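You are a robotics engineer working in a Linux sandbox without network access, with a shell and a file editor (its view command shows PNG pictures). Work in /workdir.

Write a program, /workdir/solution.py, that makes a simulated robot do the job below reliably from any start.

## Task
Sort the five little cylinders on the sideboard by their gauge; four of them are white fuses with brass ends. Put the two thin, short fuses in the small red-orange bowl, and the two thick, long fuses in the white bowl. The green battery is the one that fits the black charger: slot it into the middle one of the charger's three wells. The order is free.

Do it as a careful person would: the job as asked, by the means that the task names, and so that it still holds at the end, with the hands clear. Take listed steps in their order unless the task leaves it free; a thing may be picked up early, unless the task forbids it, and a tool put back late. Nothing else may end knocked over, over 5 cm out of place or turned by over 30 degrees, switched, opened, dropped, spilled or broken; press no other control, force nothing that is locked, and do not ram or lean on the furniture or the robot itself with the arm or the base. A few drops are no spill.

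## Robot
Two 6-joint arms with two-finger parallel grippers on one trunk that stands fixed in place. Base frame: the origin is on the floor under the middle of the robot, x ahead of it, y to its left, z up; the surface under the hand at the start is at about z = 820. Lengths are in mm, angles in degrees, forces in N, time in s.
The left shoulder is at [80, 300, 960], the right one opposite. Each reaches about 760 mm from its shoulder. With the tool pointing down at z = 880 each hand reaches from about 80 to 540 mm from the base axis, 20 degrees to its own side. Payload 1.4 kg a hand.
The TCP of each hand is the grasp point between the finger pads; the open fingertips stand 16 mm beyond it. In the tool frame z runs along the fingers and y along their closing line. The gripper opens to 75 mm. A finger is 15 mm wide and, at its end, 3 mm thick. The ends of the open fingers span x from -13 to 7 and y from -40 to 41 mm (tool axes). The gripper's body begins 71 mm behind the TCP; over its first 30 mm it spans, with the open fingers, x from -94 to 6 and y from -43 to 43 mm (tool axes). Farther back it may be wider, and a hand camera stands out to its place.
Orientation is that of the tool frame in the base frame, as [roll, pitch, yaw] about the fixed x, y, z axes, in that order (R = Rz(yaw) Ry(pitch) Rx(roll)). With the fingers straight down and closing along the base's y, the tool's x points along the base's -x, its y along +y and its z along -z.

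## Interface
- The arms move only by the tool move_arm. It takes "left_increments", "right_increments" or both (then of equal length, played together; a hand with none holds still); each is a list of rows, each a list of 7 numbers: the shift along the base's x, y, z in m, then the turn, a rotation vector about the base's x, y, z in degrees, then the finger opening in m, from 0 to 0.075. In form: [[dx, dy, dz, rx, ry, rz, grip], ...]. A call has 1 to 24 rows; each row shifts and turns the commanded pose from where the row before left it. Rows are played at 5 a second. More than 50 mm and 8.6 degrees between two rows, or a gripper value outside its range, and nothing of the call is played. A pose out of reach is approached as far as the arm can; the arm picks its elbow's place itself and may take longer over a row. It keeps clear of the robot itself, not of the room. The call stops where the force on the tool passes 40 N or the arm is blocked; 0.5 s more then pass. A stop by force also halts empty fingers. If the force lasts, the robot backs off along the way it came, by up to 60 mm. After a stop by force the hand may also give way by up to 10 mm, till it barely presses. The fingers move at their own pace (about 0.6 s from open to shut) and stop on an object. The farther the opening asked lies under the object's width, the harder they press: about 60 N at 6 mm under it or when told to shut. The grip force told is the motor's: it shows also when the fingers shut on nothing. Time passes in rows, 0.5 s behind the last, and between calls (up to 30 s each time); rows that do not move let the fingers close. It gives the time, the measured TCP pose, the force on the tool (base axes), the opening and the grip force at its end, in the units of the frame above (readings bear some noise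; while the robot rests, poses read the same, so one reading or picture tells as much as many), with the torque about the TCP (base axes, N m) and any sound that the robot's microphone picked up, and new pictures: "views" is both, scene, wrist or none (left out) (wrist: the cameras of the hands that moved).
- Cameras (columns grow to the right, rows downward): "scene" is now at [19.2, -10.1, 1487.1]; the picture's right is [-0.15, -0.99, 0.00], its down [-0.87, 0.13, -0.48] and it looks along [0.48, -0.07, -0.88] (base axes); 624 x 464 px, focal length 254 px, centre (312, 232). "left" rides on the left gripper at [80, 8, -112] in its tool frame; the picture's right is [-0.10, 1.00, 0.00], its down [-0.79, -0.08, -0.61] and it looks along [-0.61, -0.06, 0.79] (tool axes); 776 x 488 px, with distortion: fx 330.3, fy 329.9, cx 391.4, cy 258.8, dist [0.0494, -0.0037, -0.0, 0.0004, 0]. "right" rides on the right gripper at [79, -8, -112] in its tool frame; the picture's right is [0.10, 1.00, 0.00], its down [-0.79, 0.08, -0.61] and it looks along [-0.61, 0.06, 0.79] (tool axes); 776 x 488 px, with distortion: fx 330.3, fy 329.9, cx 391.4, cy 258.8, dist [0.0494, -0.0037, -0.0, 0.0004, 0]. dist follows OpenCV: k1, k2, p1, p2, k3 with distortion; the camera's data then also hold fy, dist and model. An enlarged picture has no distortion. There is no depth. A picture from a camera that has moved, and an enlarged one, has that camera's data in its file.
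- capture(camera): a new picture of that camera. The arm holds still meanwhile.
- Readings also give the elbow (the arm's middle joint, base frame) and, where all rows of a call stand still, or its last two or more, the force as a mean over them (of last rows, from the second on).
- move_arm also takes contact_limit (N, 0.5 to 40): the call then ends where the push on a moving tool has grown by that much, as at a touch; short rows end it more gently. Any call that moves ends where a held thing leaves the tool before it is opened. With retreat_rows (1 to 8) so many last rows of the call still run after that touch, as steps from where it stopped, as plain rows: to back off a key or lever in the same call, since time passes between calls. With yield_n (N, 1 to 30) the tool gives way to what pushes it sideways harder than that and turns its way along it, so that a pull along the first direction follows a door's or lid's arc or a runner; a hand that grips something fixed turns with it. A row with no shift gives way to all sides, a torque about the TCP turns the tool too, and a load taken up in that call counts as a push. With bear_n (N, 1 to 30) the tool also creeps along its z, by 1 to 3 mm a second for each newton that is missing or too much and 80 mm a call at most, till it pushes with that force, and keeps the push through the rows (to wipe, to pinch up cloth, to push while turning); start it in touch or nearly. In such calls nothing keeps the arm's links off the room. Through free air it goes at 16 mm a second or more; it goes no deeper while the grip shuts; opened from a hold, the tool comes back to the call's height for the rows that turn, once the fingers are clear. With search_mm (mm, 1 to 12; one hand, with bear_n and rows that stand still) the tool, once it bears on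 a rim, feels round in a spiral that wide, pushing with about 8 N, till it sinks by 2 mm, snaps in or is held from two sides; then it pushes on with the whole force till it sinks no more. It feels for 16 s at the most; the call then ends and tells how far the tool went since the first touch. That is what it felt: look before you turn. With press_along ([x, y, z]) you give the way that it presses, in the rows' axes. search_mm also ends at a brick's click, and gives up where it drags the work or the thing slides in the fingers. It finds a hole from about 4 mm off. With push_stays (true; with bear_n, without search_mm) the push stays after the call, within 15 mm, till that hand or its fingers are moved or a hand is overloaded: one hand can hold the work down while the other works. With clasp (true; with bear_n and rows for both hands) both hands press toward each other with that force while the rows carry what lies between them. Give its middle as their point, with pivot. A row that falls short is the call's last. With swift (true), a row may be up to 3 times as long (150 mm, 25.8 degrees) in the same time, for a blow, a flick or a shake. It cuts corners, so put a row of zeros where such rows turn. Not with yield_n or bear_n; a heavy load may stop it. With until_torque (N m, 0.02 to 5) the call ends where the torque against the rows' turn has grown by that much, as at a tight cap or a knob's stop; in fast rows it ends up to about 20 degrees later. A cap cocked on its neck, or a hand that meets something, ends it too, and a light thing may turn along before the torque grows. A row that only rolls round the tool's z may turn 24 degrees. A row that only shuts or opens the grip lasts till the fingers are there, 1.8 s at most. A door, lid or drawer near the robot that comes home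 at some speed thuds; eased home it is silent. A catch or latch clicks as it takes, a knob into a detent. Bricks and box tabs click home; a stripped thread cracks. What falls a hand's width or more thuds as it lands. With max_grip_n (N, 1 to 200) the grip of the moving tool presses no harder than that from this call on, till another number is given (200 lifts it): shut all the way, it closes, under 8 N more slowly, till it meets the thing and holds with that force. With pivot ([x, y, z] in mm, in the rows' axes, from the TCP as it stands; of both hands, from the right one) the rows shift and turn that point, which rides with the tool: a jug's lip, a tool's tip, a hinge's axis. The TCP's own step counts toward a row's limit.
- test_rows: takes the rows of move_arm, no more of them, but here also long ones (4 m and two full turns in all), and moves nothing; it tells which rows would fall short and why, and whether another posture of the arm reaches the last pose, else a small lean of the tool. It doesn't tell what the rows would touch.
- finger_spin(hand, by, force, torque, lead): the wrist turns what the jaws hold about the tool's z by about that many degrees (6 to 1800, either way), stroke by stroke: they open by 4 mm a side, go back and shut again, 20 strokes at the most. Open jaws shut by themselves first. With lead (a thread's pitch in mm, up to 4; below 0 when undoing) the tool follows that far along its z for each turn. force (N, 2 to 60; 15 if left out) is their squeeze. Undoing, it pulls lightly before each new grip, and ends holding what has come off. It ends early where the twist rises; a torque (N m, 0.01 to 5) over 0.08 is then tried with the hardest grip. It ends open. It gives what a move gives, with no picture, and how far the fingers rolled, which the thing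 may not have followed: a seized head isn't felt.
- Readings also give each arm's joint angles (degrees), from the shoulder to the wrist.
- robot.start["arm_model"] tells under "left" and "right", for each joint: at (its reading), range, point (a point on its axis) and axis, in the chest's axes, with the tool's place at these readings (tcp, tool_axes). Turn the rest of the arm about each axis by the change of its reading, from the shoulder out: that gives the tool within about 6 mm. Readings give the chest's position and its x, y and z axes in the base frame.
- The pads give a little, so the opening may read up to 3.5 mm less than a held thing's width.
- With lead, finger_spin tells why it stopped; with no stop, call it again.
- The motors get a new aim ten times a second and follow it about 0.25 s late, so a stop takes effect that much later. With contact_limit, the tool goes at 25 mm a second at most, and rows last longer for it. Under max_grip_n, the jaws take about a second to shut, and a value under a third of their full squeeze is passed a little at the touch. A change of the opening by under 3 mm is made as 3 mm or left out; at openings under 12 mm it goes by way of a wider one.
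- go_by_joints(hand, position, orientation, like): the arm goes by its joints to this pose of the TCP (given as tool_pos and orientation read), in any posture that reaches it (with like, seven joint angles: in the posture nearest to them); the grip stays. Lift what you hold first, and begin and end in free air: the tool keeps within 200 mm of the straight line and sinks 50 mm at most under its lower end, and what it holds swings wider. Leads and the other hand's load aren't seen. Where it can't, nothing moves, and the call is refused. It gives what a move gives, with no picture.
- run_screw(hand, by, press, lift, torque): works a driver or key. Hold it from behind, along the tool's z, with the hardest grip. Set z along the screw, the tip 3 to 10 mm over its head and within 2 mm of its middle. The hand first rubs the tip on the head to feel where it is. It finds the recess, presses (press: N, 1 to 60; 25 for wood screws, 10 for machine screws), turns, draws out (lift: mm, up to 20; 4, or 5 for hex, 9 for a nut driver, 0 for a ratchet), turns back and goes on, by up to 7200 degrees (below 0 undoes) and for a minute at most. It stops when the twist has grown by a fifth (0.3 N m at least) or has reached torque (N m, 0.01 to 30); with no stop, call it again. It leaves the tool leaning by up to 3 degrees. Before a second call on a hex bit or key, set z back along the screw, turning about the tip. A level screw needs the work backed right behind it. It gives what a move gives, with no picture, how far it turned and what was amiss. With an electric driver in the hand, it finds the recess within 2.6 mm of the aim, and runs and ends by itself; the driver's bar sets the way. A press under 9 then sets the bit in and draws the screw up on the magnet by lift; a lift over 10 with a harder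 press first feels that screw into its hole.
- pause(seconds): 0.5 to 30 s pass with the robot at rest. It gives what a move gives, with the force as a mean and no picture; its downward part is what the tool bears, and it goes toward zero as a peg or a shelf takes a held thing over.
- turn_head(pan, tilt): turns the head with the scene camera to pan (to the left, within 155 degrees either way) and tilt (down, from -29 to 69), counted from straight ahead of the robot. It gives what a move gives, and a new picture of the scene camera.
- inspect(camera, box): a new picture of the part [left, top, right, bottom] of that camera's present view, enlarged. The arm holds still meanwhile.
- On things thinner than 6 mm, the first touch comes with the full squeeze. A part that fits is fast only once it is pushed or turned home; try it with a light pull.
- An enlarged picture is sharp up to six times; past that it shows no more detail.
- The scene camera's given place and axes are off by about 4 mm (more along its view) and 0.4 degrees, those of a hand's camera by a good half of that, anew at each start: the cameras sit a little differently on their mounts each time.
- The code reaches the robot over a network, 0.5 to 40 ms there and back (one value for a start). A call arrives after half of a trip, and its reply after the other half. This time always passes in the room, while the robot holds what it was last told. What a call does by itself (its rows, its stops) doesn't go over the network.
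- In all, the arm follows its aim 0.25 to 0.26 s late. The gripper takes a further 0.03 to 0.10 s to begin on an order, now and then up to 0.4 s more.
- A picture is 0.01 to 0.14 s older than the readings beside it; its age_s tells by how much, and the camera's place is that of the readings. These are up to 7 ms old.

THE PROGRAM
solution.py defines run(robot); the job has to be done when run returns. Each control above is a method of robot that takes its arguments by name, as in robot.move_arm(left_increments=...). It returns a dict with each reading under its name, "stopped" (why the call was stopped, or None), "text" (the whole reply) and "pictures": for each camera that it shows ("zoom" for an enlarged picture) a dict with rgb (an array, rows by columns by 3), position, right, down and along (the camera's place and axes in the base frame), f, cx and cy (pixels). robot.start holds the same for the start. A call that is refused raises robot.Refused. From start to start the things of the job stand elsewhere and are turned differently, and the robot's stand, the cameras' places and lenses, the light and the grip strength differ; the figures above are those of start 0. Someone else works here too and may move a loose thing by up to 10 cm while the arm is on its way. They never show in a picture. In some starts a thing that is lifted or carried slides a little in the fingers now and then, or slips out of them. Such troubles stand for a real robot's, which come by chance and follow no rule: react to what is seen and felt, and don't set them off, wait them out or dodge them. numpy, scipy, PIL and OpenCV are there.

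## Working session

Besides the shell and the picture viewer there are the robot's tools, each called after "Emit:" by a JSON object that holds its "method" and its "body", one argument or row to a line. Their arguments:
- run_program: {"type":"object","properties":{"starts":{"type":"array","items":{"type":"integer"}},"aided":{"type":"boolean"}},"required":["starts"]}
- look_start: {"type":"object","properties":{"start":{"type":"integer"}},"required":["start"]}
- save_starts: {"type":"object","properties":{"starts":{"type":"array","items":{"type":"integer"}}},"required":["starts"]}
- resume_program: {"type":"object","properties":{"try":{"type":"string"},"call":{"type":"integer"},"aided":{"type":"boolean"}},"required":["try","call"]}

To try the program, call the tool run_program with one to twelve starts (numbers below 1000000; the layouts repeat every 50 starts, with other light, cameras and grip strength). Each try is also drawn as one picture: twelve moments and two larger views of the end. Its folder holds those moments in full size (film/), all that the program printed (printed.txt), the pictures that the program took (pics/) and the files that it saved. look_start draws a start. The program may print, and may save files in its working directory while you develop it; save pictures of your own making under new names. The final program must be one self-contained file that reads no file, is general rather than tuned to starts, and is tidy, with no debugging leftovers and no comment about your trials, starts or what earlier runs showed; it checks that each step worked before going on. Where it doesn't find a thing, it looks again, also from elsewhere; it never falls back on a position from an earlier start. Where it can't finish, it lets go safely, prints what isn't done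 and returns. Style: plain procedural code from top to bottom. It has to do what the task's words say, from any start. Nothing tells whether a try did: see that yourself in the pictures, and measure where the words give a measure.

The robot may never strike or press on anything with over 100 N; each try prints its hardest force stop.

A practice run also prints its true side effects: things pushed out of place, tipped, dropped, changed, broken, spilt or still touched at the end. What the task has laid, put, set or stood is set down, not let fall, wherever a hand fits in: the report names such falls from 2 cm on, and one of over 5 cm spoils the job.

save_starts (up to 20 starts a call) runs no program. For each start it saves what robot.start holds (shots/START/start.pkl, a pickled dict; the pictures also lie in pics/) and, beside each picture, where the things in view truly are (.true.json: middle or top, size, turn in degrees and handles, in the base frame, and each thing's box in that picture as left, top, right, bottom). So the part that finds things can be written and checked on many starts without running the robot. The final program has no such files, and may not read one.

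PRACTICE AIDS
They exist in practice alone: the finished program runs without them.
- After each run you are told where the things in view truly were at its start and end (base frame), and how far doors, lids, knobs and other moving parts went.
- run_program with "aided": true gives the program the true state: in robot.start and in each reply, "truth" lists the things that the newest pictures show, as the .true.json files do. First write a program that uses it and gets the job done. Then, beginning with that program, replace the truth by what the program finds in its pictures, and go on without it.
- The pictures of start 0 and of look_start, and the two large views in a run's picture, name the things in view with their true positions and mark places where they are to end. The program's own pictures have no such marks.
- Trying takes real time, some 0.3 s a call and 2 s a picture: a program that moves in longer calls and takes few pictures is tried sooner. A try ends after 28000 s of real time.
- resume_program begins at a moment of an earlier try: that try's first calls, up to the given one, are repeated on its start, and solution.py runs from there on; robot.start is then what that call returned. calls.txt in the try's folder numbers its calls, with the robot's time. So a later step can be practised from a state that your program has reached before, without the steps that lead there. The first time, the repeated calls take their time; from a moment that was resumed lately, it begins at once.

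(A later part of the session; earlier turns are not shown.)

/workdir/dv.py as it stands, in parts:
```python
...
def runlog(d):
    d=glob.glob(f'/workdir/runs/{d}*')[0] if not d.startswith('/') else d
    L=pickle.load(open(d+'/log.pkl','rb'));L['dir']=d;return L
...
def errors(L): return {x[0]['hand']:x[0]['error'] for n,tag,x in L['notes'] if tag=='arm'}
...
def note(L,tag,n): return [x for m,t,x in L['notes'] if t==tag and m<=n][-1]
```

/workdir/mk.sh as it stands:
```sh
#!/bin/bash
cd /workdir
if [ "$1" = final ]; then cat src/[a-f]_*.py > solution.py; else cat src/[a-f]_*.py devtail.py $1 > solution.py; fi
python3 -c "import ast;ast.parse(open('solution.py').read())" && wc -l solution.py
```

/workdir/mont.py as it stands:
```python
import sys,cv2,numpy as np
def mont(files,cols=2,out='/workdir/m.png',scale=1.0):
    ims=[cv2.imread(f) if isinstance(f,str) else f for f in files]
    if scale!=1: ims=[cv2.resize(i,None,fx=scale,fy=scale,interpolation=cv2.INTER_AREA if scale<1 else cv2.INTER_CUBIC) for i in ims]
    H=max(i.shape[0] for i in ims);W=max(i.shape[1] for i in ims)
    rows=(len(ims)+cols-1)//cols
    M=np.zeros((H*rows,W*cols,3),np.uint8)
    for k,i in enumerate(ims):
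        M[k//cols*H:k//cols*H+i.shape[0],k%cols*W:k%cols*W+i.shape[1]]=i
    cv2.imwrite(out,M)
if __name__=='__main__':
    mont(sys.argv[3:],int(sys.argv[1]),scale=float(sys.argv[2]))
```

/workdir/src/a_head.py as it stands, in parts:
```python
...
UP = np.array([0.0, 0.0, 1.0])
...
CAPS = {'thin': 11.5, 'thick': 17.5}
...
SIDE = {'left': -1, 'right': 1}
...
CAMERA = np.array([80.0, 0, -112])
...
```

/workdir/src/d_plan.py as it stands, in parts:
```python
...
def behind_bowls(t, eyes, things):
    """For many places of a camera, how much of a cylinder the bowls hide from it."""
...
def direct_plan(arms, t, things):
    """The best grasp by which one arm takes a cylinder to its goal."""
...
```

```bash
cd /workdir && cat > z2.py <<'E'
from dv import *
for d,n in (('015_start22',103),('015_start28',188),('016_start65',135),('016_start66',136),('016_start73',168),('018_start23',129)):
    L=runlog(d)
    a=note(L,'survey',n)[0]; b=[x for m,t,x in L['notes'] if t=='survey' and m>n][0][0]
    print(d,[(t['kind'],round(min(np.linalg.norm(t['c']-u['c']) for u in b if u['kind']==t['kind']),1)) for t in a if any(u['kind']==t['kind'] for u in b)])
L=runlog('021_start44')
E_=errors(L)
arms=[{'hand':h,'error':E_[h],'failed':[]} for h in SIDE]
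things=note(L,'survey',132)[0]
for t in things:
    if t['kind'] in CAPS:
        p=direct_plan(arms,t,things)
        print(t['kind'],t['c'],p and (p['hand'],p['pitch'],round(p['cost'],1),p['held']['c'],behind_bowls(t,(p['p']+38*UP+p['R']@CAMERA)[None],things)))
E
python3 z2.py; (python3 lay.py 0 15 > l0.txt & python3 lay.py 15 30 > l1.txt; wait); cat l0.txt l1.txt
```

```text
015_start22 [('battery', np.float64(0.1)), ('thick', np.float64(80.7)), ('red', np.float64(0.0)), ('thick', np.float64(0.1)), ('white', np.float64(0.1)), ('thin', np.float64(0.0)), ('charger', np.float64(0.1)), ('thin', np.float64(0.0))]
015_start28 [('battery', np.float64(0.1)), ('red', np.float64(0.1)), ('charger', np.float64(0.1)), ('thin', np.float64(96.6)), ('white', np.float64(0.0))]
016_start65 [('battery', np.float64(0.1)), ('thin', np.float64(0.0)), ('red', np.float64(0.1)), ('thick', np.float64(0.1)), ('thin', np.float64(72.9)), ('white', np.float64(0.1)), ('charger', np.float64(0.1))]
016_start66 [('battery', np.float64(0.1)), ('thick', np.float64(0.1)), ('red', np.float64(0.0)), ('thin', np.float64(58.3)), ('charger', np.float64(0.1)), ('white', np.float64(0.0)), ('thin', np.float64(0.0))]
016_start73 [('battery', np.float64(0.0)), ('thin', np.float64(67.3)), ('thick', np.float64(0.1)), ('red', np.float64(0.0)), ('charger', np.float64(0.0)), ('white', np.float64(0.0))]
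018_start23 [('battery', np.float64(0.1)), ('thin', np.float64(0.1)), ('thin', np.float64(94.1)), ('red', np.float64(0.1)), ('thick', np.float64(0.0)), ('white', np.float64(0.0)), ('charger', np.float64(0.1))]
thick [611.   53.4 830.2] ('left', np.float64(30.0), np.float64(20.5), array([10.9,  0. , 10.5]), array([0.]))
thick [611.2 -44.5 830.2] ('left', np.float64(45.0), np.float64(22.1), array([-1.8, -0. , 17.5]), array([0.]))
thin [501.3 -12.9 827. ] ('right', np.float64(25.0), np.float64(2.3), array([ 2. ,  0. , 11.7]), array([0.]))
0 [650.  20.] thin:r10/2 thin:r10/2 thic:rR15/5 thic:l10/0 batt:r60/3 4.4s
1 [700. -30.] thin:r10/3 thin:r40/5 thic:rR35/22 thic:l20/11 batt:r60/3 1.5s
2 [650. -30.] thin:r10/2 thin:r40/3 thic:l35/1 thic:l25/1 batt:l60/3 1.0s
3 [700. -80.] thin:r30/3 thin:r45/9 thic:rR20/8 thic:l30/1 batt:r60/3 1.6s
4 [600.  20.] thin:r10/2 thin:r45/5 thic:l45/8 thic:l15/0 batt:l60/3 2.1s
5 [700.  20.] thin:r25/2 thin:r35/3 thic:rR50/18 thic:l10/0 batt:l60/3 2.4s
6 [600.  20.] thin:r25/2 thin:r10/2 thic:l40/8 thic:l10/0 batt:l60/3 1.9s
7 [650. -80.] thin:r30/3 thin:r10/2 thic:r45/6 thic:l35/2 batt:l60/3 1.3s
8 [650. -30.] thin:r10/2 thin:r10/3 thic:rR35/6 thic:l20/1 batt:r60/3 4.4s
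9 [650. -30.] thin:r15/2 thin:r10/2 thic:rR15/6 thic:l10/0 batt:l60/3 4.2s
10 [700.  20.] thin:r30/3 thin:lR40/7 thic:l35/2 thic:l25/1 batt:l60/3 2.9s
11 [650.  20.] thin:r10/2 thin:r20/2 thic:l45/7 thic:l25/1 batt:l60/3 2.6s
12 [650.  20.] thin:r20/3 thin:r40/5 thic:l35/10 thic:l10/0 batt:l60/3 1.7s
13 [650. -30.] thin:r10/2 thin:r10/2 thic:rR45/6 thic:l10/0 batt:l60/3 2.4s
14 [700. -30.] thin:r15/2 thin:r25/2 thic:rR30/6 thic:l10/0 batt:r60/4 2.0s
15 [700. -80.] thin:r30/7 thin:r20/2 thic:rR40/6 thic:l35/1 batt:r60/4 2.4s
16 [650. -30.] thin:r20/2 thin:r10/8 thic:rR35/7 thic:l10/0 batt:l60/3 3.5s
17 [600. -30.] thin:r10/2 thin:r10/2 thic:rR20/5 thic:l10/0 batt:l60/3 4.5s
18 [650. -30.] thin:r10/2 thin:r30/3 thic:rR20/5 thic:l10/0 batt:l60/3 2.1s
19 [700.  20.] thin:r15/2 thin:r45/5 thic:l50/10 thic:l10/0 batt:l60/3 0.7s
20 [600.  20.] thin:r10/2 thin:r25/2 thic:rR10/4 thic:l10/0 batt:l60/3 4.0s
21 [600.  20.] thin:r10/2 thin:l50/8 thic:l20/1 thic:l25/1 batt:l60/3 1.7s
22 [650.  20.] thin:r10/2 thin:r50/7 thic:l35/2 thic:l10/0 batt:l60/3 1.4s
23 [650.  20.] thin:r40/3 thin:r35/3 thic:l30/1 thic:l10/5 batt:l60/3 1.0s
24 [600. -30.] thin:r10/2 thin:r10/2 thic:r35/1 thic:r35/3 batt:l55/3 2.4s
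25 [600.  20.] thin:r10/2 thin:r20/2 thic:rR15/5 thic:l10/0 batt:r60/3 4.0s
26 [600.  20.] thin:r10/2 thin:r35/3 thic:l15/0 thic:l10/0 batt:l60/3 1.5s
27 [700.  20.] thin:r30/3 thin:r30/4 thic:rR35/17 thic:l25/10 batt:l60/3 2.4s
28 [650. -30.] thin:r20/2 thin:r20/2 thic:l35/1 thic:l10/0 batt:l60/3 1.9s
29 [600.  20.] thin:r10/2 thin:r10/2 thic:l40/3 thic:l10/1 batt:l60/3 1.9s
```

```bash
cd /workdir && ./mk.sh && tail -3 solution.py | cut -c1-100
```

```text
1667 solution.py
    except Exception: _say(_tb.format_exc());print('CRASH',_tb.format_exc()[-600:])
    _say('cpu',_time.process_time()-t0)
    _pickle.dump({'calls':_L['calls'],'notes':_L['notes']},open('log.pkl','wb'))
```

Emit:
{"method": "run_program", "body": {
  "starts": [94,101,105,127,119,104,112,121]
}}

```text
start 94: the program ran to its end; ended at 429 s after 252 calls; force stops 0; side effects: none; picture: runs/022_start94/film.png
truly, at the start (base frame, mm): 30 A cartridge fuse middle [483.0, -233.0, 827.0], turned 152.0 degrees; salsa bowl middle [612.0, -275.0, 842.0], turned 15.0 degrees; 30 A cartridge fuse middle [500.0, -13.0, 827.0], turned 87.0 degrees; 60 A cartridge fuse middle [610.0, -45.0, 830.0], turned 23.0 degrees; soup bowl middle [551.0, 184.0, 852.0], turned 166.0 degrees; 60 A cartridge fuse middle [610.0, 53.0, 830.0], turned -150.0 degrees; rechargeable battery middle [619.0, -115.0, 845.0], turned 159.0 degrees; charger well 2 top [700.0, -30.0, 832.0], turned -90.0 degrees; key card middle [540.0, 480.0, 821.0], turned 102.0 degrees; vaporiser switch middle [674.0, 190.0, 832.0], slid to -0.0 (shut 0.0, open 8.0); games drawer middle [596.0, -140.0, 713.0], slid to 0.0 (shut 0.0, open 312.0); sideboard top drawer middle [587.0, 367.0, 652.0], slid to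 0.0 (shut 0.0, open 312.0); mosquito vaporiser middle [730.0, 190.0, 835.0], turned -90.0 degrees; charger switch middle [662.0, -50.0, 863.0], slid to 0.0 (shut 0.0, open 14.0); router middle [780.0, -330.0, 905.0], turned -90.0 degrees; dynamo torch middle [747.0, 431.0, 840.0], turned -100.0 degrees
truly, at the end (base frame, mm): 30 A cartridge fuse middle [607.0, -281.0, 834.0], turned 89.0 degrees; salsa bowl middle [612.0, -275.0, 842.0], turned 15.0 degrees; 30 A cartridge fuse middle [611.0, -262.0, 834.0], turned 93.0 degrees; 60 A cartridge fuse middle [552.0, 185.0, 839.0], turned 76.0 degrees; soup bowl middle [551.0, 186.0, 852.0], turned 167.0 degrees; 60 A cartridge fuse middle [554.0, 205.0, 844.0], turned -102.0 degrees; rechargeable battery middle [698.0, -30.0, 857.0], turned 163.0 degrees; charger well 2 top [700.0, -30.0, 832.0], turned -90.0 degrees; key card middle [540.0, 480.0, 821.0], turned 102.0 degrees; safe key 1 middle [559.0, -626.0, 970.0], slid to -0.0 (shut 0.0, open 2.0); safe key 4 middle [559.0, -626.0, 938.0], slid to -0.0 (shut 0.0, open 2.0); safe key 7 middle [559.0, -626.0, 906.0], slid to -0.0 (shut 0.0, open 2.0); safe key C middle [559.0, -626.0, 874.0], slid to -0.0 (shut 0.0, open 2.0); safe key 2 middle [559.0, -660.0, 970.0], slid to -0.0 (shut 0.0, open 2.0); safe key 5 middle [559.0, -660.0, 938.0], slid to -0.0 (shut 0.0, open 2.0); safe key 8 middle [559.0, -660.0, 906.0], slid to -0.0 (shut 0.0, open 2.0)
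truly, parts that move: vaporiser switch slides from 0 (shut) to 8 (open) mm: -0 at the start, -0 to -0 on the way, -0 at the end; games drawer slides from 0 (shut) to 312 (open) mm: 0 at the start, 0 to 0 on the way, 0 at the end; sideboard top drawer slides from 0 (shut) to 312 (open) mm: 0 at the start, 0 to 0 on the way, 0 at the end; charger switch slides from 0 (shut) to 14 (open) mm: 0 at the start, 0 to 0 on the way, 0 at the end; safe door turns from 0 (shut) to 100 (open) degrees: 0 at the start, 0 to 0 on the way, 0 at the end; bedding drawer slides from 0 (shut) to 312 (open) mm: 0 at the start, 0 to 0 on the way, 0 at the end; safe key 1 slides from 0 (shut) to 2 (open) mm: -0 at the start, -0 to -0 on the way, -0 at the end; safe key 4 slides from 0 (shut) to 2 (open) mm: -0 at the start, -0 to -0 on the way, -0 at the end
Done: both thin fuses in the red bowl.
Done: both thick fuses in the white bowl.
Done: the battery in the charger's middle well.

start 101: the program ran to its end; ended at 653 s after 367 calls; force stops 0; side effects: none; picture: runs/022_start101/film.png
truly, at the start (base frame, mm): 30 A cartridge fuse middle [520.0, -57.0, 827.0], turned 31.0 degrees; salsa bowl middle [547.0, -332.0, 842.0], turned -30.0 degrees; 30 A cartridge fuse middle [469.0, 91.0, 827.0], turned -157.0 degrees; 60 A cartridge fuse middle [632.0, -139.0, 830.0], turned -175.0 degrees; soup bowl middle [549.0, 256.0, 852.0], turned 24.0 degrees; 60 A cartridge fuse middle [608.0, 118.0, 830.0], turned 157.0 degrees; rechargeable battery middle [580.0, -66.0, 845.0], turned 171.0 degrees; charger well 2 top [700.0, -30.0, 832.0], turned -90.0 degrees; key card middle [540.0, 480.0, 821.0], turned 102.0 degrees; vaporiser switch middle [674.0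, 190.0, 832.0], slid to -0.0 (shut 0.0, open 8.0); games drawer middle [596.0, -140.0, 713.0], slid to 0.0 (shut 0.0, open 312.0); sideboard top drawer middle [587.0, 367.0, 652.0], slid to 0.0 (shut 0.0, open 312.0); mosquito vaporiser middle [730.0, 190.0, 835.0], turned -90.0 degrees; charger switch middle [662.0, -50.0, 863.0], slid to 0.0 (shut 0.0, open 14.0); router middle [780.0, -330.0, 905.0], turned -90.0 degrees; dynamo torch middle [747.0, 431.0, 840.0], turned -100.0 degrees
truly, at the end (base frame, mm): 30 A cartridge fuse middle [548.0, -334.0, 834.0], turned 85.0 degrees; salsa bowl middle [547.0, -332.0, 842.0], turned -30.0 degrees; 30 A cartridge fuse middle [549.0, -320.0, 834.0], turned -94.0 degrees; 60 A cartridge fuse middle [550.0, 272.0, 843.0], turned 82.0 degrees; soup bowl middle [549.0, 256.0, 852.0], turned 24.0 degrees; 60 A cartridge fuse middle [547.0, 252.0, 839.0], turned 77.0 degrees; rechargeable battery middle [701.0, -31.0, 857.0], turned 171.0 degrees; charger well 2 top [700.0, -30.0, 832.0], turned -90.0 degrees; key card middle [540.0, 480.0, 821.0], turned 102.0 degrees; safe key 1 middle [559.0, -626.0, 970.0], slid to -0.0 (shut 0.0, open 2.0); safe key 4 middle [559.0, -626.0, 938.0], slid to -0.0 (shut 0.0, open 2.0); safe key 7 middle [559.0, -626.0, 906.0], slid to -0.0 (shut 0.0, open 2.0); safe key C middle [559.0, -626.0, 874.0], slid to -0.0 (shut 0.0, open 2.0); safe key 2 middle [559.0, -660.0, 970.0], slid to -0.0 (shut 0.0, open 2.0); safe key 5 middle [559.0, -660.0, 938.0], slid to -0.0 (shut 0.0, open 2.0); safe key 8 middle [559.0, -660.0, 906.0], slid to -0.0 (shut 0.0, open 2.0)
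truly, parts that move: vaporiser switch slides from 0 (shut) to 8 (open) mm: -0 at the start, -0 to -0 on the way, -0 at the end; games drawer slides from 0 (shut) to 312 (open) mm: 0 at the start, 0 to 0 on the way, 0 at the end; sideboard top drawer slides from 0 (shut) to 312 (open) mm: 0 at the start, 0 to 0 on the way, 0 at the end; charger switch slides from 0 (shut) to 14 (open) mm: 0 at the start, 0 to 0 on the way, 0 at the end; safe door turns from 0 (shut) to 100 (open) degrees: 0 at the start, 0 to 0 on the way, 0 at the end; bedding drawer slides from 0 (shut) to 312 (open) mm: 0 at the start, 0 to 0 on the way, 0 at the end; safe key 1 slides from 0 (shut) to 2 (open) mm: -0 at the start, -0 to -0 on the way, -0 at the end; safe key 4 slides from 0 (shut) to 2 (open) mm: -0 at the start, -0 to -0 on the way, -0 at the end
Setback: the thin fuse is not where it was.
Setback: the thick fuse is not in the fingers.
Setback: the free place on the table is out of reach.
Done: both thin fuses in the red bowl.
Done: both thick fuses in the white bowl.
Done: the battery in the charger's middle well.

start 105: the program ran to its end; ended at 440 s after 260 calls; force stops 0; side effects: none; picture: runs/022_start105/film.png
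truly, at the start (base frame, mm): 30 A cartridge fuse middle [514.0, -2.0, 827.0], turned 158.0 degrees; salsa bowl middle [537.0, -220.0, 842.0], turned 108.0 degrees; 30 A cartridge fuse middle [547.0, 58.0, 827.0], turned -49.0 degrees; 60 A cartridge fuse middle [678.0, -109.0, 830.0], turned 34.0 degrees; soup bowl middle [515.0, 336.0, 852.0], turned -168.0 degrees; 60 A cartridge fuse middle [496.0, 133.0, 830.0], turned 93.0 degrees; rechargeable battery middle [482.0, -111.0, 845.0], turned -115.0 degrees; charger well 2 top [700.0, 20.0, 832.0], turned -90.0 degrees; key card middle [540.0, 530.0, 821.0], turned 102.0 degrees; vaporiser switch middle [674.0, 240.0, 832.0], slid to -0.0 (shut 0.0, open 8.0); sideboard top drawer middle [587.0, 417.0, 652.0], slid to 0.0 (shut 0.0, open 312.0); games drawer middle [596.0, -90.0, 713.0], slid to 0.0 (shut 0.0, open 312.0); mosquito vaporiser middle [730.0, 240.0, 835.0], turned -90.0 degrees; torch switch middle [706.0, 488.0, 866.0], slid to 0.0 (shut 0.0, open 14.0); router middle [780.0, -280.0, 905.0], turned -90.0 degrees; router switch middle [777.0, -330.0, 869.0], slid to 14.0 (shut 0.0, open 14.0)
truly, at the end (base frame, mm): 30 A cartridge fuse middle [533.0, -229.0, 834.0], turned 92.0 degrees; salsa bowl middle [536.0, -220.0, 842.0], turned 107.0 degrees; 30 A cartridge fuse middle [531.0, -209.0, 834.0], turned -72.0 degrees; 60 A cartridge fuse middle [511.0, 353.0, 844.0], turned 100.0 degrees; soup bowl middle [515.0, 336.0, 852.0], turned -168.0 degrees; 60 A cartridge fuse middle [516.0, 330.0, 840.0], turned 94.0 degrees; rechargeable battery middle [701.0, 20.0, 857.0], turned -96.0 degrees; charger well 2 top [700.0, 20.0, 832.0], turned -90.0 degrees; safe key 1 middle [559.0, -576.0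, 970.0], slid to -0.0 (shut 0.0, open 2.0); safe key 4 middle [559.0, -576.0, 938.0], slid to -0.0 (shut 0.0, open 2.0); key card middle [540.0, 530.0, 821.0], turned 102.0 degrees; safe key 7 middle [559.0, -576.0, 906.0], slid to -0.0 (shut 0.0, open 2.0); safe key 2 middle [559.0, -610.0, 970.0], slid to -0.0 (shut 0.0, open 2.0); safe key C middle [559.0, -576.0, 874.0], slid to -0.0 (shut 0.0, open 2.0); safe key 5 middle [559.0, -610.0, 938.0], slid to -0.0 (shut 0.0, open 2.0); safe key 8 middle [559.0, -610.0, 906.0], slid to -0.0 (shut 0.0, open 2.0)
truly, parts that move: vaporiser switch slides from 0 (shut) to 8 (open) mm: -0 at the start, -0 to -0 on the way, -0 at the end; sideboard top drawer slides from 0 (shut) to 312 (open) mm: 0 at the start, 0 to 0 on the way, 0 at the end; games drawer slides from 0 (shut) to 312 (open) mm: 0 at the start, 0 to 0 on the way, 0 at the end; torch switch slides from 0 (shut) to 14 (open) mm: 0 at the start, 0 to 0 on the way, 0 at the end; router switch slides from 0 (shut) to 14 (open) mm: 14 at the start, 14 to 14 on the way, 14 at the end; safe door turns from 0 (shut) to 100 (open) degrees: 0 at the start, 0 to 0 on the way, 0 at the end; charger switch slides from 0 (shut) to 14 (open) mm: 0 at the start, 0 to 0 on the way, 0 at the end; bedding drawer slides from 0 (shut) to 312 (open) mm: 0 at the start, 0 to 0 on the way, 0 at the end
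Setback: 0.0815 is not a number from 0 to 0.075.
Done: both thin fuses in the red bowl.
Done: both thick fuses in the white bowl.
Done: the battery in the charger's middle well.

start 127: the program ran to its end; ended at 500 s after 295 calls; force stops 0; side effects: none; picture: runs/022_start127/film.png
truly, at the start (base frame, mm): 30 A cartridge fuse middle [516.0, -212.0, 827.0], turned 168.0 degrees; salsa bowl middle [637.0, -224.0, 842.0], turned -4.0 degrees; 30 A cartridge fuse middle [467.0, 33.0, 827.0], turned -131.0 degrees; 60 A cartridge fuse middle [636.0, -87.0, 830.0], turned -7.0 degrees; soup bowl middle [575.0, 313.0, 852.0], turned 28.0 degrees; 60 A cartridge fuse middle [591.0, 66.0, 830.0], turned 168.0 degrees; rechargeable battery middle [549.0, -47.0, 845.0], turned 68.0 degrees; charger well 2 top [700.0, 20.0, 832.0], turned -90.0 degrees; key card middle [540.0, 530.0, 821.0], turned 102.0 degrees; safe key C middle [559.0, -576.0, 874.0], slid to -0.0 (shut 0.0, open 2.0); sideboard top drawer middle [587.0, 417.0, 652.0], slid to 0.0 (shut 0.0, open 312.0); games drawer middle [596.0, -90.0, 713.0], slid to 0.0 (shut 0.0, open 312.0); mosquito vaporiser middle [730.0, 240.0, 835.0], turned -90.0 degrees; torch switch middle [706.0, 488.0, 866.0], slid to 0.0 (shut 0.0, open 14.0); router middle [780.0, -280.0, 905.0], turned -90.0 degrees; safe door middle [570.0, -640.0, 942.0], turned to 0.0 degrees (shut 0.0, open 100.0)
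truly, at the end (base frame, mm): 30 A cartridge fuse middle [637.0, -226.0, 834.0], turned 97.0 degrees; salsa bowl middle [637.0, -224.0, 842.0], turned -4.0 degrees; 30 A cartridge fuse middle [634.0, -213.0, 834.0], turned -83.0 degrees; 60 A cartridge fuse middle [574.0, 330.0, 843.0], turned -93.0 degrees; soup bowl middle [575.0, 313.0, 852.0], turned 28.0 degrees; 60 A cartridge fuse middle [574.0, 309.0, 840.0], turned -92.0 degrees; rechargeable battery middle [699.0, 21.0, 857.0], turned 79.0 degrees; charger well 2 top [700.0, 20.0, 832.0], turned -90.0 degrees; safe key 1 middle [559.0, -576.0, 970.0], slid to -0.0 (shut 0.0, open 2.0); safe key 4 middle [559.0, -576.0, 938.0], slid to -0.0 (shut 0.0, open 2.0); key card middle [540.0, 530.0, 821.0], turned 102.0 degrees; safe key 7 middle [559.0, -576.0, 906.0], slid to -0.0 (shut 0.0, open 2.0); safe key 2 middle [559.0, -610.0, 970.0], slid to -0.0 (shut 0.0, open 2.0); safe key C middle [559.0, -576.0, 874.0], slid to -0.0 (shut 0.0, open 2.0); safe key 5 middle [559.0, -610.0, 938.0], slid to -0.0 (shut 0.0, open 2.0); safe key 8 middle [559.0, -610.0, 906.0], slid to -0.0 (shut 0.0, open 2.0)
truly, parts that move: safe key C slides from 0 (shut) to 2 (open) mm: -0 at the start, -0 to -0 on the way, -0 at the end; sideboard top drawer slides from 0 (shut) to 312 (open) mm: 0 at the start, 0 to 0 on the way, 0 at the end; games drawer slides from 0 (shut) to 312 (open) mm: 0 at the start, 0 to 0 on the way, 0 at the end; torch switch slides from 0 (shut) to 14 (open) mm: 0 at the start, 0 to 0 on the way, 0 at the end; safe door turns from 0 (shut) to 100 (open) degrees: 0 at the start, 0 to 0 on the way, 0 at the end; charger switch slides from 0 (shut) to 14 (open) mm: 0 at the start, 0 to 0 on the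 way, 0 at the end; bedding drawer slides from 0 (shut) to 312 (open) mm: 0 at the start, 0 to 0 on the way, 0 at the end; vaporiser switch slides from 0 (shut) to 8 (open) mm: -0 at the start, -0 to -0 on the way, -0 at the end
Setback: the thick fuse is not where it was.
Setback: the thick fuse is not where it was.
Done: both thin fuses in the red bowl.
Done: both thick fuses in the white bowl.
Done: the battery in the charger's middle well.

start 119: the program ran to its end; ended at 399 s after 237 calls; force stops 0; side effects: none; picture: runs/022_start119/film.png
truly, at the start (base frame, mm): 30 A cartridge fuse middle [538.0, -87.0, 827.0], turned -80.0 degrees; salsa bowl middle [567.0, -229.0, 842.0], turned -128.0 degrees; 30 A cartridge fuse middle [584.0, 53.0, 827.0], turned 155.0 degrees; 60 A cartridge fuse middle [598.0, -24.0, 830.0], turned -71.0 degrees; soup bowl middle [544.0, 390.0, 852.0], turned -137.0 degrees; 60 A cartridge fuse middle [471.0, 130.0, 830.0], turned -140.0 degrees; rechargeable battery middle [492.0, 1.0, 845.0], turned 46.0 degrees; charger well 2 top [700.0, 20.0, 832.0], turned -90.0 degrees; key card middle [540.0, 530.0, 821.0], turned 102.0 degrees; vaporiser switch middle [674.0, 240.0, 832.0], slid to -0.0 (shut 0.0, open 8.0); sideboard top drawer middle [587.0, 417.0, 652.0], slid to 0.0 (shut 0.0, open 312.0); games drawer middle [596.0, -90.0, 713.0], slid to 0.0 (shut 0.0, open 312.0); mosquito vaporiser middle [730.0, 240.0, 835.0], turned -90.0 degrees; router middle [780.0, -280.0, 905.0], turned -90.0 degrees; router switch middle [777.0, -330.0, 869.0], slid to 14.0 (shut 0.0, open 14.0); safe door middle [570.0, -640.0, 942.0], turned to 0.0 degrees (shut 0.0, open 100.0)
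truly, at the end (base frame, mm): 30 A cartridge fuse middle [567.0, -240.0, 834.0], turned 100.0 degrees; salsa bowl middle [567.0, -229.0, 842.0], turned -128.0 degrees; 30 A cartridge fuse middle [564.0, -220.0, 834.0], turned 98.0 degrees; 60 A cartridge fuse middle [544.0, 372.0, 844.0], turned 122.0 degrees; soup bowl middle [544.0, 390.0, 852.0], turned -137.0 degrees; 60 A cartridge fuse middle [543.0, 392.0, 839.0], turned -77.0 degrees; rechargeable battery middle [699.0, 20.0, 857.0], turned 56.0 degrees; charger well 2 top [700.0, 20.0, 832.0], turned -90.0 degrees; key card middle [540.0, 530.0, 821.0], turned 102.0 degrees; safe key 1 middle [559.0, -576.0, 970.0], slid to -0.0 (shut 0.0, open 2.0); safe key 4 middle [559.0, -576.0, 938.0], slid to -0.0 (shut 0.0, open 2.0); safe key 7 middle [559.0, -576.0, 906.0], slid to -0.0 (shut 0.0, open 2.0); safe key 2 middle [559.0, -610.0, 970.0], slid to -0.0 (shut 0.0, open 2.0); safe key C middle [559.0, -576.0, 874.0], slid to -0.0 (shut 0.0, open 2.0); safe key 5 middle [559.0, -610.0, 938.0], slid to -0.0 (shut 0.0, open 2.0); safe key 8 middle [559.0, -610.0, 906.0], slid to -0.0 (shut 0.0, open 2.0)
truly, parts that move: vaporiser switch slides from 0 (shut) to 8 (open) mm: -0 at the start, -0 to -0 on the way, -0 at the end; sideboard top drawer slides from 0 (shut) to 312 (open) mm: 0 at the start, 0 to 0 on the way, 0 at the end; games drawer slides from 0 (shut) to 312 (open) mm: 0 at the start, 0 to 0 on the way, 0 at the end; router switch slides from 0 (shut) to 14 (open) mm: 14 at the start, 14 to 14 on the way, 14 at the end; safe door turns from 0 (shut) to 100 (open) degrees: 0 at the start, 0 to 0 on the way, 0 at the end; charger switch slides from 0 (shut) to 14 (open) mm: 0 at the start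, 0 to 0 on the way, 0 at the end; bedding drawer slides from 0 (shut) to 312 (open) mm: 0 at the start, 0 to 0 on the way, 0 at the end; safe key 1 slides from 0 (shut) to 2 (open) mm: -0 at the start, -0 to -0 on the way, -0 at the end
Setback: the thin fuse is not where it was.
Done: both thin fuses in the red bowl.
Done: both thick fuses in the white bowl.
Done: the battery in the charger's middle well.

start 104: the program ran to its end; ended at 428 s after 248 calls; force stops 0; side effects: none; picture: runs/022_start104/film.png
truly, at the start (base frame, mm): 30 A cartridge fuse middle [372.0, -3.0, 827.0], turned 176.0 degrees; salsa bowl middle [528.0, -206.0, 842.0], turned 167.0 degrees; 30 A cartridge fuse middle [518.0, 145.0, 827.0], turned 156.0 degrees; 60 A cartridge fuse middle [528.0, -107.0, 830.0], turned 99.0 degrees; soup bowl middle [415.0, 291.0, 852.0], turned 149.0 degrees; 60 A cartridge fuse middle [481.0, 13.0, 830.0], turned 64.0 degrees; rechargeable battery middle [409.0, -192.0, 845.0], turned -145.0 degrees; charger well 2 top [600.0, 20.0, 832.0], turned -90.0 degrees; vaporiser switch middle [574.0, 240.0, 832.0], slid to -0.0 (shut 0.0, open 8.0); key card middle [440.0, 530.0, 821.0], turned 102.0 degrees; mosquito vaporiser middle [630.0, 240.0, 835.0], turned -90.0 degrees; sideboard top drawer middle [487.0, 417.0, 652.0], slid to 0.0 (shut 0.0, open 312.0); router middle [680.0, -280.0, 905.0], turned -90.0 degrees; torch switch middle [606.0, 488.0, 866.0], slid to 0.0 (shut 0.0, open 14.0); games drawer middle [496.0, -90.0, 713.0], slid to 0.0 (shut 0.0, open 312.0); dynamo torch middle [647.0, 481.0, 840.0], turned -100.0 degrees
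truly, at the end (base frame, mm): 30 A cartridge fuse middle [526.0, -209.0, 834.0], turned 104.0 degrees; salsa bowl middle [528.0, -206.0, 842.0], turned 167.0 degrees; 30 A cartridge fuse middle [525.0, -193.0, 834.0], turned -75.0 degrees; 60 A cartridge fuse middle [413.0, 301.0, 857.0], turned 157.0 degrees; soup bowl middle [415.0, 291.0, 852.0], turned 149.0 degrees; 60 A cartridge fuse middle [415.0, 291.0, 839.0], turned 89.0 degrees; rechargeable battery middle [601.0, 22.0, 857.0], turned -118.0 degrees; charger well 2 top [600.0, 20.0, 832.0], turned -90.0 degrees; safe key 1 middle [459.0, -576.0, 970.0], slid to -0.0 (shut 0.0, open 2.0); safe key 4 middle [459.0, -576.0, 938.0], slid to -0.0 (shut 0.0, open 2.0); safe key 7 middle [459.0, -576.0, 906.0], slid to -0.0 (shut 0.0, open 2.0); key card middle [440.0, 530.0, 821.0], turned 102.0 degrees; safe key 2 middle [459.0, -610.0, 970.0], slid to -0.0 (shut 0.0, open 2.0); safe key C middle [459.0, -576.0, 874.0], slid to -0.0 (shut 0.0, open 2.0); safe key 5 middle [459.0, -610.0, 938.0], slid to -0.0 (shut 0.0, open 2.0); safe key 8 middle [459.0, -610.0, 906.0], slid to -0.0 (shut 0.0, open 2.0)
truly, parts that move: vaporiser switch slides from 0 (shut) to 8 (open) mm: -0 at the start, -0 to -0 on the way, -0 at the end; sideboard top drawer slides from 0 (shut) to 312 (open) mm: 0 at the start, 0 to 0 on the way, 0 at the end; torch switch slides from 0 (shut) to 14 (open) mm: 0 at the start, 0 to 0 on the way, 0 at the end; games drawer slides from 0 (shut) to 312 (open) mm: 0 at the start, 0 to 0 on the way, 0 at the end; charger switch slides from 0 (shut) to 14 (open) mm: 0 at the start, 0 to 0 on the way, 0 at the end; safe door turns from 0 (shut) to 100 (open) degrees: 0 at the start, 0 to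 0 on the way, 0 at the end; bedding drawer slides from 0 (shut) to 312 (open) mm: 0 at the start, 0 to 0 on the way, 0 at the end; safe knob turns from 0 (shut) to 80 (open) degrees: 0 at the start, 0 to 0 on the way, 0 at the end
Not done: both thin fuses in the red bowl.
Not done: both thick fuses in the white bowl.
Done: the battery in the charger's middle well.

start 112: the program ran to its end; ended at 440 s after 254 calls; force stops 0; side effects: none; picture: runs/022_start112/film.png
truly, at the start (base frame, mm): 30 A cartridge fuse middle [495.0, -192.0, 827.0], turned 4.0 degrees; salsa bowl middle [581.0, -196.0, 842.0], turned -86.0 degrees; 30 A cartridge fuse middle [520.0, 34.0, 827.0], turned 14.0 degrees; 60 A cartridge fuse middle [521.0, -69.0, 830.0], turned 126.0 degrees; soup bowl middle [525.0, 327.0, 852.0], turned 76.0 degrees; 60 A cartridge fuse middle [513.0, 144.0, 830.0], turned 159.0 degrees; rechargeable battery middle [424.0, -18.0, 845.0], turned 175.0 degrees; charger well 2 top [650.0, 20.0, 832.0], turned -90.0 degrees; key card middle [490.0, 530.0, 821.0], turned 102.0 degrees; mosquito vaporiser middle [680.0, 240.0, 835.0], turned -90.0 degrees; sideboard top drawer middle [537.0, 417.0, 652.0], slid to 0.0 (shut 0.0, open 312.0); games drawer middle [546.0, -90.0, 713.0], slid to 0.0 (shut 0.0, open 312.0); torch switch middle [656.0, 488.0, 866.0], slid to 0.0 (shut 0.0, open 14.0); router middle [730.0, -280.0, 905.0], turned -90.0 degrees; router switch middle [727.0, -330.0, 869.0], slid to 14.0 (shut 0.0, open 14.0); dynamo torch middle [697.0, 481.0, 840.0], turned -100.0 degrees
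truly, at the end (base frame, mm): 30 A cartridge fuse middle [583.0, -205.0, 834.0], turned 102.0 degrees; salsa bowl middle [581.0, -196.0, 842.0], turned -86.0 degrees; 30 A cartridge fuse middle [580.0, -187.0, 834.0], turned -78.0 degrees; 60 A cartridge fuse middle [523.0, 344.0, 844.0], turned 97.0 degrees; soup bowl middle [525.0, 327.0, 852.0], turned 76.0 degrees; 60 A cartridge fuse middle [526.0, 324.0, 839.0], turned -83.0 degrees; rechargeable battery middle [651.0, 22.0, 857.0], turned -169.0 degrees; charger well 2 top [650.0, 20.0, 832.0], turned -90.0 degrees; key card middle [490.0, 530.0, 821.0], turned 102.0 degrees; safe key 1 middle [509.0, -576.0, 970.0], slid to -0.0 (shut 0.0, open 2.0); safe key 4 middle [509.0, -576.0, 938.0], slid to -0.0 (shut 0.0, open 2.0); safe key 7 middle [509.0, -576.0, 906.0], slid to -0.0 (shut 0.0, open 2.0); safe key 2 middle [509.0, -610.0, 970.0], slid to -0.0 (shut 0.0, open 2.0); safe key C middle [509.0, -576.0, 874.0], slid to -0.0 (shut 0.0, open 2.0); safe key 5 middle [509.0, -610.0, 938.0], slid to -0.0 (shut 0.0, open 2.0); safe key 8 middle [509.0, -610.0, 906.0], slid to -0.0 (shut 0.0, open 2.0)
truly, parts that move: sideboard top drawer slides from 0 (shut) to 312 (open) mm: 0 at the start, 0 to 0 on the way, 0 at the end; games drawer slides from 0 (shut) to 312 (open) mm: 0 at the start, 0 to 0 on the way, 0 at the end; torch switch slides from 0 (shut) to 14 (open) mm: 0 at the start, 0 to 0 on the way, 0 at the end; router switch slides from 0 (shut) to 14 (open) mm: 14 at the start, 14 to 14 on the way, 14 at the end; safe door turns from 0 (shut) to 100 (open) degrees: 0 at the start, 0 to 0 on the way, 0 at the end; charger switch slides from 0 (shut) to 14 (open) mm: 0 at the start, 0 to 0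 on the way, 0 at the end; bedding drawer slides from 0 (shut) to 312 (open) mm: 0 at the start, 0 to 0 on the way, 0 at the end; vaporiser switch slides from 0 (shut) to 8 (open) mm: -0 at the start, -0 to -0 on the way, -0 at the end
Done: both thin fuses in the red bowl.
Done: both thick fuses in the white bowl.
Done: the battery in the charger's middle well.

start 121: the program ran to its end; ended at 385 s after 225 calls; force stops 0; side effects: none; picture: runs/022_start121/film.png
truly, at the start (base frame, mm): 30 A cartridge fuse middle [439.0, -3.0, 827.0], turned 49.0 degrees; salsa bowl middle [466.0, -240.0, 842.0], turned 129.0 degrees; 30 A cartridge fuse middle [482.0, 115.0, 827.0], turned -128.0 degrees; 60 A cartridge fuse middle [456.0, -59.0, 830.0], turned -101.0 degrees; soup bowl middle [475.0, 290.0, 852.0], turned 158.0 degrees; 60 A cartridge fuse middle [575.0, 137.0, 830.0], turned 126.0 degrees; rechargeable battery middle [373.0, -145.0, 845.0], turned 23.0 degrees; charger well 2 top [600.0, 20.0, 832.0], turned -90.0 degrees; key card middle [440.0, 530.0, 821.0], turned 102.0 degrees; router middle [680.0, -280.0, 905.0], turned -90.0 degrees; router switch middle [677.0, -330.0, 869.0], slid to 14.0 (shut 0.0, open 14.0); games drawer middle [496.0, -90.0, 713.0], slid to 0.0 (shut 0.0, open 312.0); sideboard top drawer middle [487.0, 417.0, 652.0], slid to 0.0 (shut 0.0, open 312.0); mosquito vaporiser middle [630.0, 240.0, 835.0], turned -90.0 degrees; charger switch middle [562.0, 0.0, 863.0], slid to 0.0 (shut 0.0, open 14.0); safe door middle [470.0, -640.0, 942.0], turned to 0.0 degrees (shut 0.0, open 100.0)
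truly, at the end (base frame, mm): 30 A cartridge fuse middle [464.0, -240.0, 834.0], turned 98.0 degrees; salsa bowl middle [467.0, -241.0, 842.0], turned 128.0 degrees; 30 A cartridge fuse middle [485.0, -242.0, 847.0], turned -176.0 degrees; 60 A cartridge fuse middle [474.0, 273.0, 844.0], turned -89.0 degrees; soup bowl middle [475.0, 290.0, 852.0], turned 158.0 degrees; 60 A cartridge fuse middle [476.0, 297.0, 840.0], turned 84.0 degrees; rechargeable battery middle [600.0, 22.0, 857.0], turned 51.0 degrees; charger well 2 top [600.0, 20.0, 832.0], turned -90.0 degrees; safe key 1 middle [459.0, -576.0, 970.0], slid to -0.0 (shut 0.0, open 2.0); safe key 4 middle [459.0, -576.0, 938.0], slid to -0.0 (shut 0.0, open 2.0); key card middle [440.0, 530.0, 821.0], turned 102.0 degrees; safe key 7 middle [459.0, -576.0, 906.0], slid to -0.0 (shut 0.0, open 2.0); safe key 2 middle [459.0, -610.0, 970.0], slid to -0.0 (shut 0.0, open 2.0); safe key C middle [459.0, -576.0, 874.0], slid to -0.0 (shut 0.0, open 2.0); safe key 5 middle [459.0, -610.0, 938.0], slid to -0.0 (shut 0.0, open 2.0); safe key 8 middle [459.0, -610.0, 906.0], slid to -0.0 (shut 0.0, open 2.0)
truly, parts that move: router switch slides from 0 (shut) to 14 (open) mm: 14 at the start, 14 to 14 on the way, 14 at the end; games drawer slides from 0 (shut) to 312 (open) mm: 0 at the start, 0 to 0 on the way, 0 at the end; sideboard top drawer slides from 0 (shut) to 312 (open) mm: 0 at the start, 0 to 0 on the way, 0 at the end; charger switch slides from 0 (shut) to 14 (open) mm: 0 at the start, 0 to 0 on the way, 0 at the end; safe door turns from 0 (shut) to 100 (open) degrees: 0 at the start, 0 to 0 on the way, 0 at the end; bedding drawer slides from 0 (shut) to 312 (open) mm: 0 at the start, 0 to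 0 on the way, 0 at the end; torch switch slides from 0 (shut) to 14 (open) mm: 0 at the start, 0 to 0 on the way, 0 at the end; vaporiser switch slides from 0 (shut) to 8 (open) mm: -0 at the start, -0 to -0 on the way, -0 at the end
Done: both thin fuses in the red bowl.
Done: both thick fuses in the white bowl.
Done: the battery in the charger's middle well.
```

```bash
cd /workdir && grep -v -E "sink|centre_over|fit_error" runs/022_start104/out.txt | cut -c1-330 | sed -n '12,70p'
```

```text
 87  feed_in 23.00 23.40 [0.45 0.59 -23.4] [0.01 -0.01 0.02] lead [0.48 -0.02 -6.1] F [-2.0 0.80 3.4]
 97  survey (<battery [602.6 36.8 857.0] [0.00 0.00 1.00] 1.87> <thin [371.9 9.5 827.0] [-0.08 -1.00 -0.00] 0.99> <thin [519.2 159.2 827.0] [-0.41 -0.91 -0.00] 0.94> <thick [529.3 -93.9 830.2] [-0.99 -0.17 0.00] 0.94> <red [527.8 -192.7 820.0] [0.00 -0.00 1.00] 0.92> <white [414.5 305.3 820.0] [-0.00 -0.00 1.00] 0.91> <charger [
 97  choose {hand=left thing=<thick [482.2 26.3 830.3] [0.90 -0.43 -0.00] 0.88> p=[481.3 26.7 838.0] opening=42.50 cost=0.00 pitch=10.00 held=<thick [0.37 0.00 7.8] [0.98 -0.00 -0.17] > put_cost=0.00 relay=None}
100  find_again <thick [485.3 21.3 830.2] [0.90 -0.44 -0.00] 0.94> d [3.1 -5.0 -0.10]
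103  find_again <thick [483.7 23.3 830.6] [0.90 -0.44 0.00] 0.85> d [-1.6 2.1 0.35]
115  pick <thick [1.2 0.00 6.6] [0.98 -0.00 -0.18] > 19.40
117 >find_in_hand <thick [1.2 0.00 6.6] [0.98 -0.00 -0.18] >
117  find_in_hand <thick [1.2 0.00 6.6] [0.98 -0.00 -0.18] >
117  find_again <white [407.1 305.8 821.0] [0.00 -0.00 1.00] 0.82> d [-7.4 0.43 1.0]
117  tubes_in ()
117 >set_down <thick [407.1 305.8 843.7] [-1.00 -0.02 -0.00] > [0.18 0.00 -0.98]
127  find_again <white [405.0 304.2 821.3] [0.00 -0.00 1.00] 0.93> d [-2.2 -1.5 0.27]
127  tubes_in (<thick [-1.5 -3.0 20.5] [1.00 0.00 0.00] 1.00>)
131  survey (<battery [602.6 36.8 857.0] [0.00 0.00 1.00] 1.87> <thin [371.9 9.5 827.0] [-0.07 -1.00 0.00] 0.99> <thin [519.4 159.5 827.0] [-0.41 -0.91 0.00] 0.95> <thick [529.3 -93.9 830.2] [-0.99 -0.17 -0.00] 0.94> <red [527.9 -192.8 820.0] [0.00 -0.00 1.00] 0.91> <charger [600.6 33.8 856.0] [1.00 0.00 -0.00] 0.88> <white [414
131  choose {hand=right thing=<thin [371.9 9.5 827.0] [-0.07 -1.00 0.00] 0.99> p=[371.9 8.5 838.0] opening=36.00 cost=1.71 pitch=10.00 held=<thin [0.94 0.00 11.0] [0.98 0.00 -0.17] > put_cost=1.71 relay=None}
134  find_again <thin [370.4 9.6 827.1] [-0.07 -1.00 -0.00] 0.91> d [-1.5 0.15 0.14]
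137  find_again <thin [370.2 9.2 826.9] [-0.08 -1.00 -0.00] 0.93> d [-0.25 -0.44 -0.27]
148  pick <thin [1.2 0.00 9.9] [0.98 -0.00 -0.18] > 12.50
150 >find_in_hand <thin [1.2 0.00 9.9] [0.98 -0.00 -0.18] >
150  find_in_hand <thin [1.2 0.00 9.9] [0.98 -0.00 -0.18] >
150  find_again <red [529.8 -195.9 819.0] [0.00 0.00 1.00] 0.83> d [1.9 -3.1 -0.96]
150  tubes_in ()
150 >set_down <thin [529.8 -195.9 837.1] [-0.98 -0.22 0.00] > [0.17 0.04 -0.98]
159  find_again <red [529.7 -194.9 818.7] [0.00 0.00 1.00] 0.88> d [-0.15 1.0 -0.32]
159  tubes_in (<thin [0.00 -1.5 14.0] [0.98 0.21 0.00] 0.95>)
163  survey (<battery [602.6 36.8 857.0] [0.00 0.00 1.00] 1.86> <thick [529.4 -94.0 830.2] [-0.99 -0.17 0.00] 0.94> <thin [519.3 159.2 827.0] [-0.41 -0.91 -0.00] 0.94> <red [527.9 -192.8 820.0] [0.00 -0.00 1.00] 0.91> <charger [600.6 33.8 856.0] [1.00 0.00 -0.00] 0.88> <white [414.5 305.3 820.0] [-0.00 -0.00 1.00] 0.80>)
163  choose {hand=right thing=<thin [519.3 159.2 827.0] [-0.41 -0.91 -0.00] 0.94> p=[517.0 154.1 837.3] opening=36.00 cost=5.12 pitch=45.00 held=<thin [3.3 0.00 11.3] [0.71 0.00 -0.71] > put_cost=3.72 relay=None}
166  find_again <thin [515.2 164.0 826.8] [-0.40 -0.92 -0.00] 0.77> d [-4.0 4.8 -0.23]
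169  find_again <thin [515.2 166.4 827.3] [-0.40 -0.92 -0.00] 0.64> d [-0.08 2.4 0.51]
179  pick <thin [5.2 -0.00 7.9] [0.70 0.00 -0.72] > 12.30
181 >find_in_hand <thin [5.2 -0.00 7.9] [0.70 0.00 -0.72] >
181  find_in_hand <thin [5.2 -0.00 7.9] [0.70 0.00 -0.72] >
181  find_again <red [529.2 -195.2 818.9] [-0.00 -0.00 1.00] 0.97> d [1.3 -2.3 -1.1]
181  tubes_in ()
181 >set_down <thin [527.9 -189.0 845.6] [-0.98 -0.21 -0.00] > [0.70 0.15 -0.70]
191  find_again <red [529.9 -197.1 818.6] [0.00 0.00 1.00] 0.91> d [0.66 -1.9 -0.22]
191  tubes_in (<thin [0.00 -1.5 14.0] [0.98 0.21 0.00] 0.98> <thin [-1.5 12.0 14.0] [0.95 0.31 0.00] 0.94>)
195  survey (<battery [600.6 34.8 857.0] [0.00 0.00 1.00] 1.86> <thick [529.4 -93.9 830.2] [-0.99 -0.17 0.00] 0.94> <red [527.8 -192.8 820.0] [0.00 -0.00 1.00] 0.91> <charger [600.6 33.8 856.0] [1.00 0.00 -0.00] 0.88> <white [414.5 305.4 820.0] [-0.00 -0.00 1.00] 0.80>)
195  choose {hand=left thing=<thick [529.4 -93.9 830.2] [-0.99 -0.17 0.00] 0.94> p=[523.7 -94.1 839.3] opening=42.50 cost=8.86 pitch=45.00 held=<thick [2.4 -0.00 10.4] [0.71 -0.00 -0.71] > put_cost=6.73 relay=None}
198  find_again <thick [529.0 -94.1 829.7] [-0.99 -0.17 0.00] 0.78> d [-0.40 -0.18 -0.47]
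201  find_again <thick [534.9 -93.0 829.5] [-0.99 -0.17 0.00] 0.54> d [5.9 1.1 -0.26]
211  pick <thick [2.2 -0.00 9.6] [0.70 0.00 -0.71] > 19.40
214 >find_in_hand <thick [2.2 -0.00 9.6] [0.70 0.00 -0.71] >
214  find_in_hand <thick [2.2 -0.00 9.6] [0.70 0.00 -0.71] >
214  find_again <white [408.2 305.1 819.8] [0.00 -0.00 1.00] 0.53> d [-6.3 -0.32 -0.18]
214  tubes_in ()
214 >set_down <thick [404.2 307.4 861.4] [-0.49 -0.87 -0.00] > [0.35 0.62 -0.70]
224  find_again <white [405.1 305.1 820.6] [-0.00 -0.00 1.00] 0.96> d [-3.2 0.00 0.78]
224  tubes_in (<thin [27.0 19.5 14.0] [-0.50 0.87 0.00] 0.97> <thin [15.0 -15.0 14.0] [0.91 0.41 0.00] 0.85> <thin [16.5 18.0 14.0] [-0.50 0.87 0.00] 0.71>)
228  survey (<battery [598.7 36.7 857.0] [0.00 0.00 1.00] 1.86> <red [527.9 -192.8 820.0] [0.00 -0.00 1.00] 0.91> <charger [600.7 33.7 856.0] [1.00 0.00 -0.00] 0.88> <white [414.5 305.4 820.0] [-0.00 -0.00 1.00] 0.73>)
239  survey (<battery [597.5 34.7 857.0] [0.00 0.00 1.00] 2.00> <red [527.5 -192.7 820.0] [0.00 -0.00 1.00] 0.93> <charger [600.5 33.7 856.0] [1.00 0.00 -0.00] 0.88> <white [414.6 305.4 820.0] [-0.00 -0.00 1.00] 0.73>)
241  find_again <red [528.9 -195.2 819.5] [0.00 -0.00 1.00] 0.90> d [1.4 -2.4 -0.50]
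241  tubes_in (<thin [-1.5 12.0 14.0] [0.95 0.31 0.00] 0.91> <thin [0.00 -1.5 14.0] [0.98 0.21 0.00] 0.89>)
244  find_again <white [405.2 304.0 820.5] [0.00 -0.00 1.00] 0.97> d [-9.4 -1.5 0.51]
244  tubes_in (<thin [27.0 19.5 14.0] [-0.50 0.87 0.00] 0.97> <thin [13.5 -15.0 14.0] [0.91 0.41 0.00] 0.92> <thick [-6.0 3.0 20.5] [1.00 0.00 0.00] 0.70>)
244  choose None
248  survey (<battery [598.6 35.8 857.0] [0.00 0.00 1.00] 1.86> <red [527.9 -192.8 820.0] [0.00 -0.00 1.00] 0.91> <charger [600.6 33.8 856.0] [1.00 0.00 -0.00] 0.88> <white [414.5 305.3 820.0] [-0.00 -0.00 1.00] 0.73>)
248  choose None
248 cpu 49.11
```

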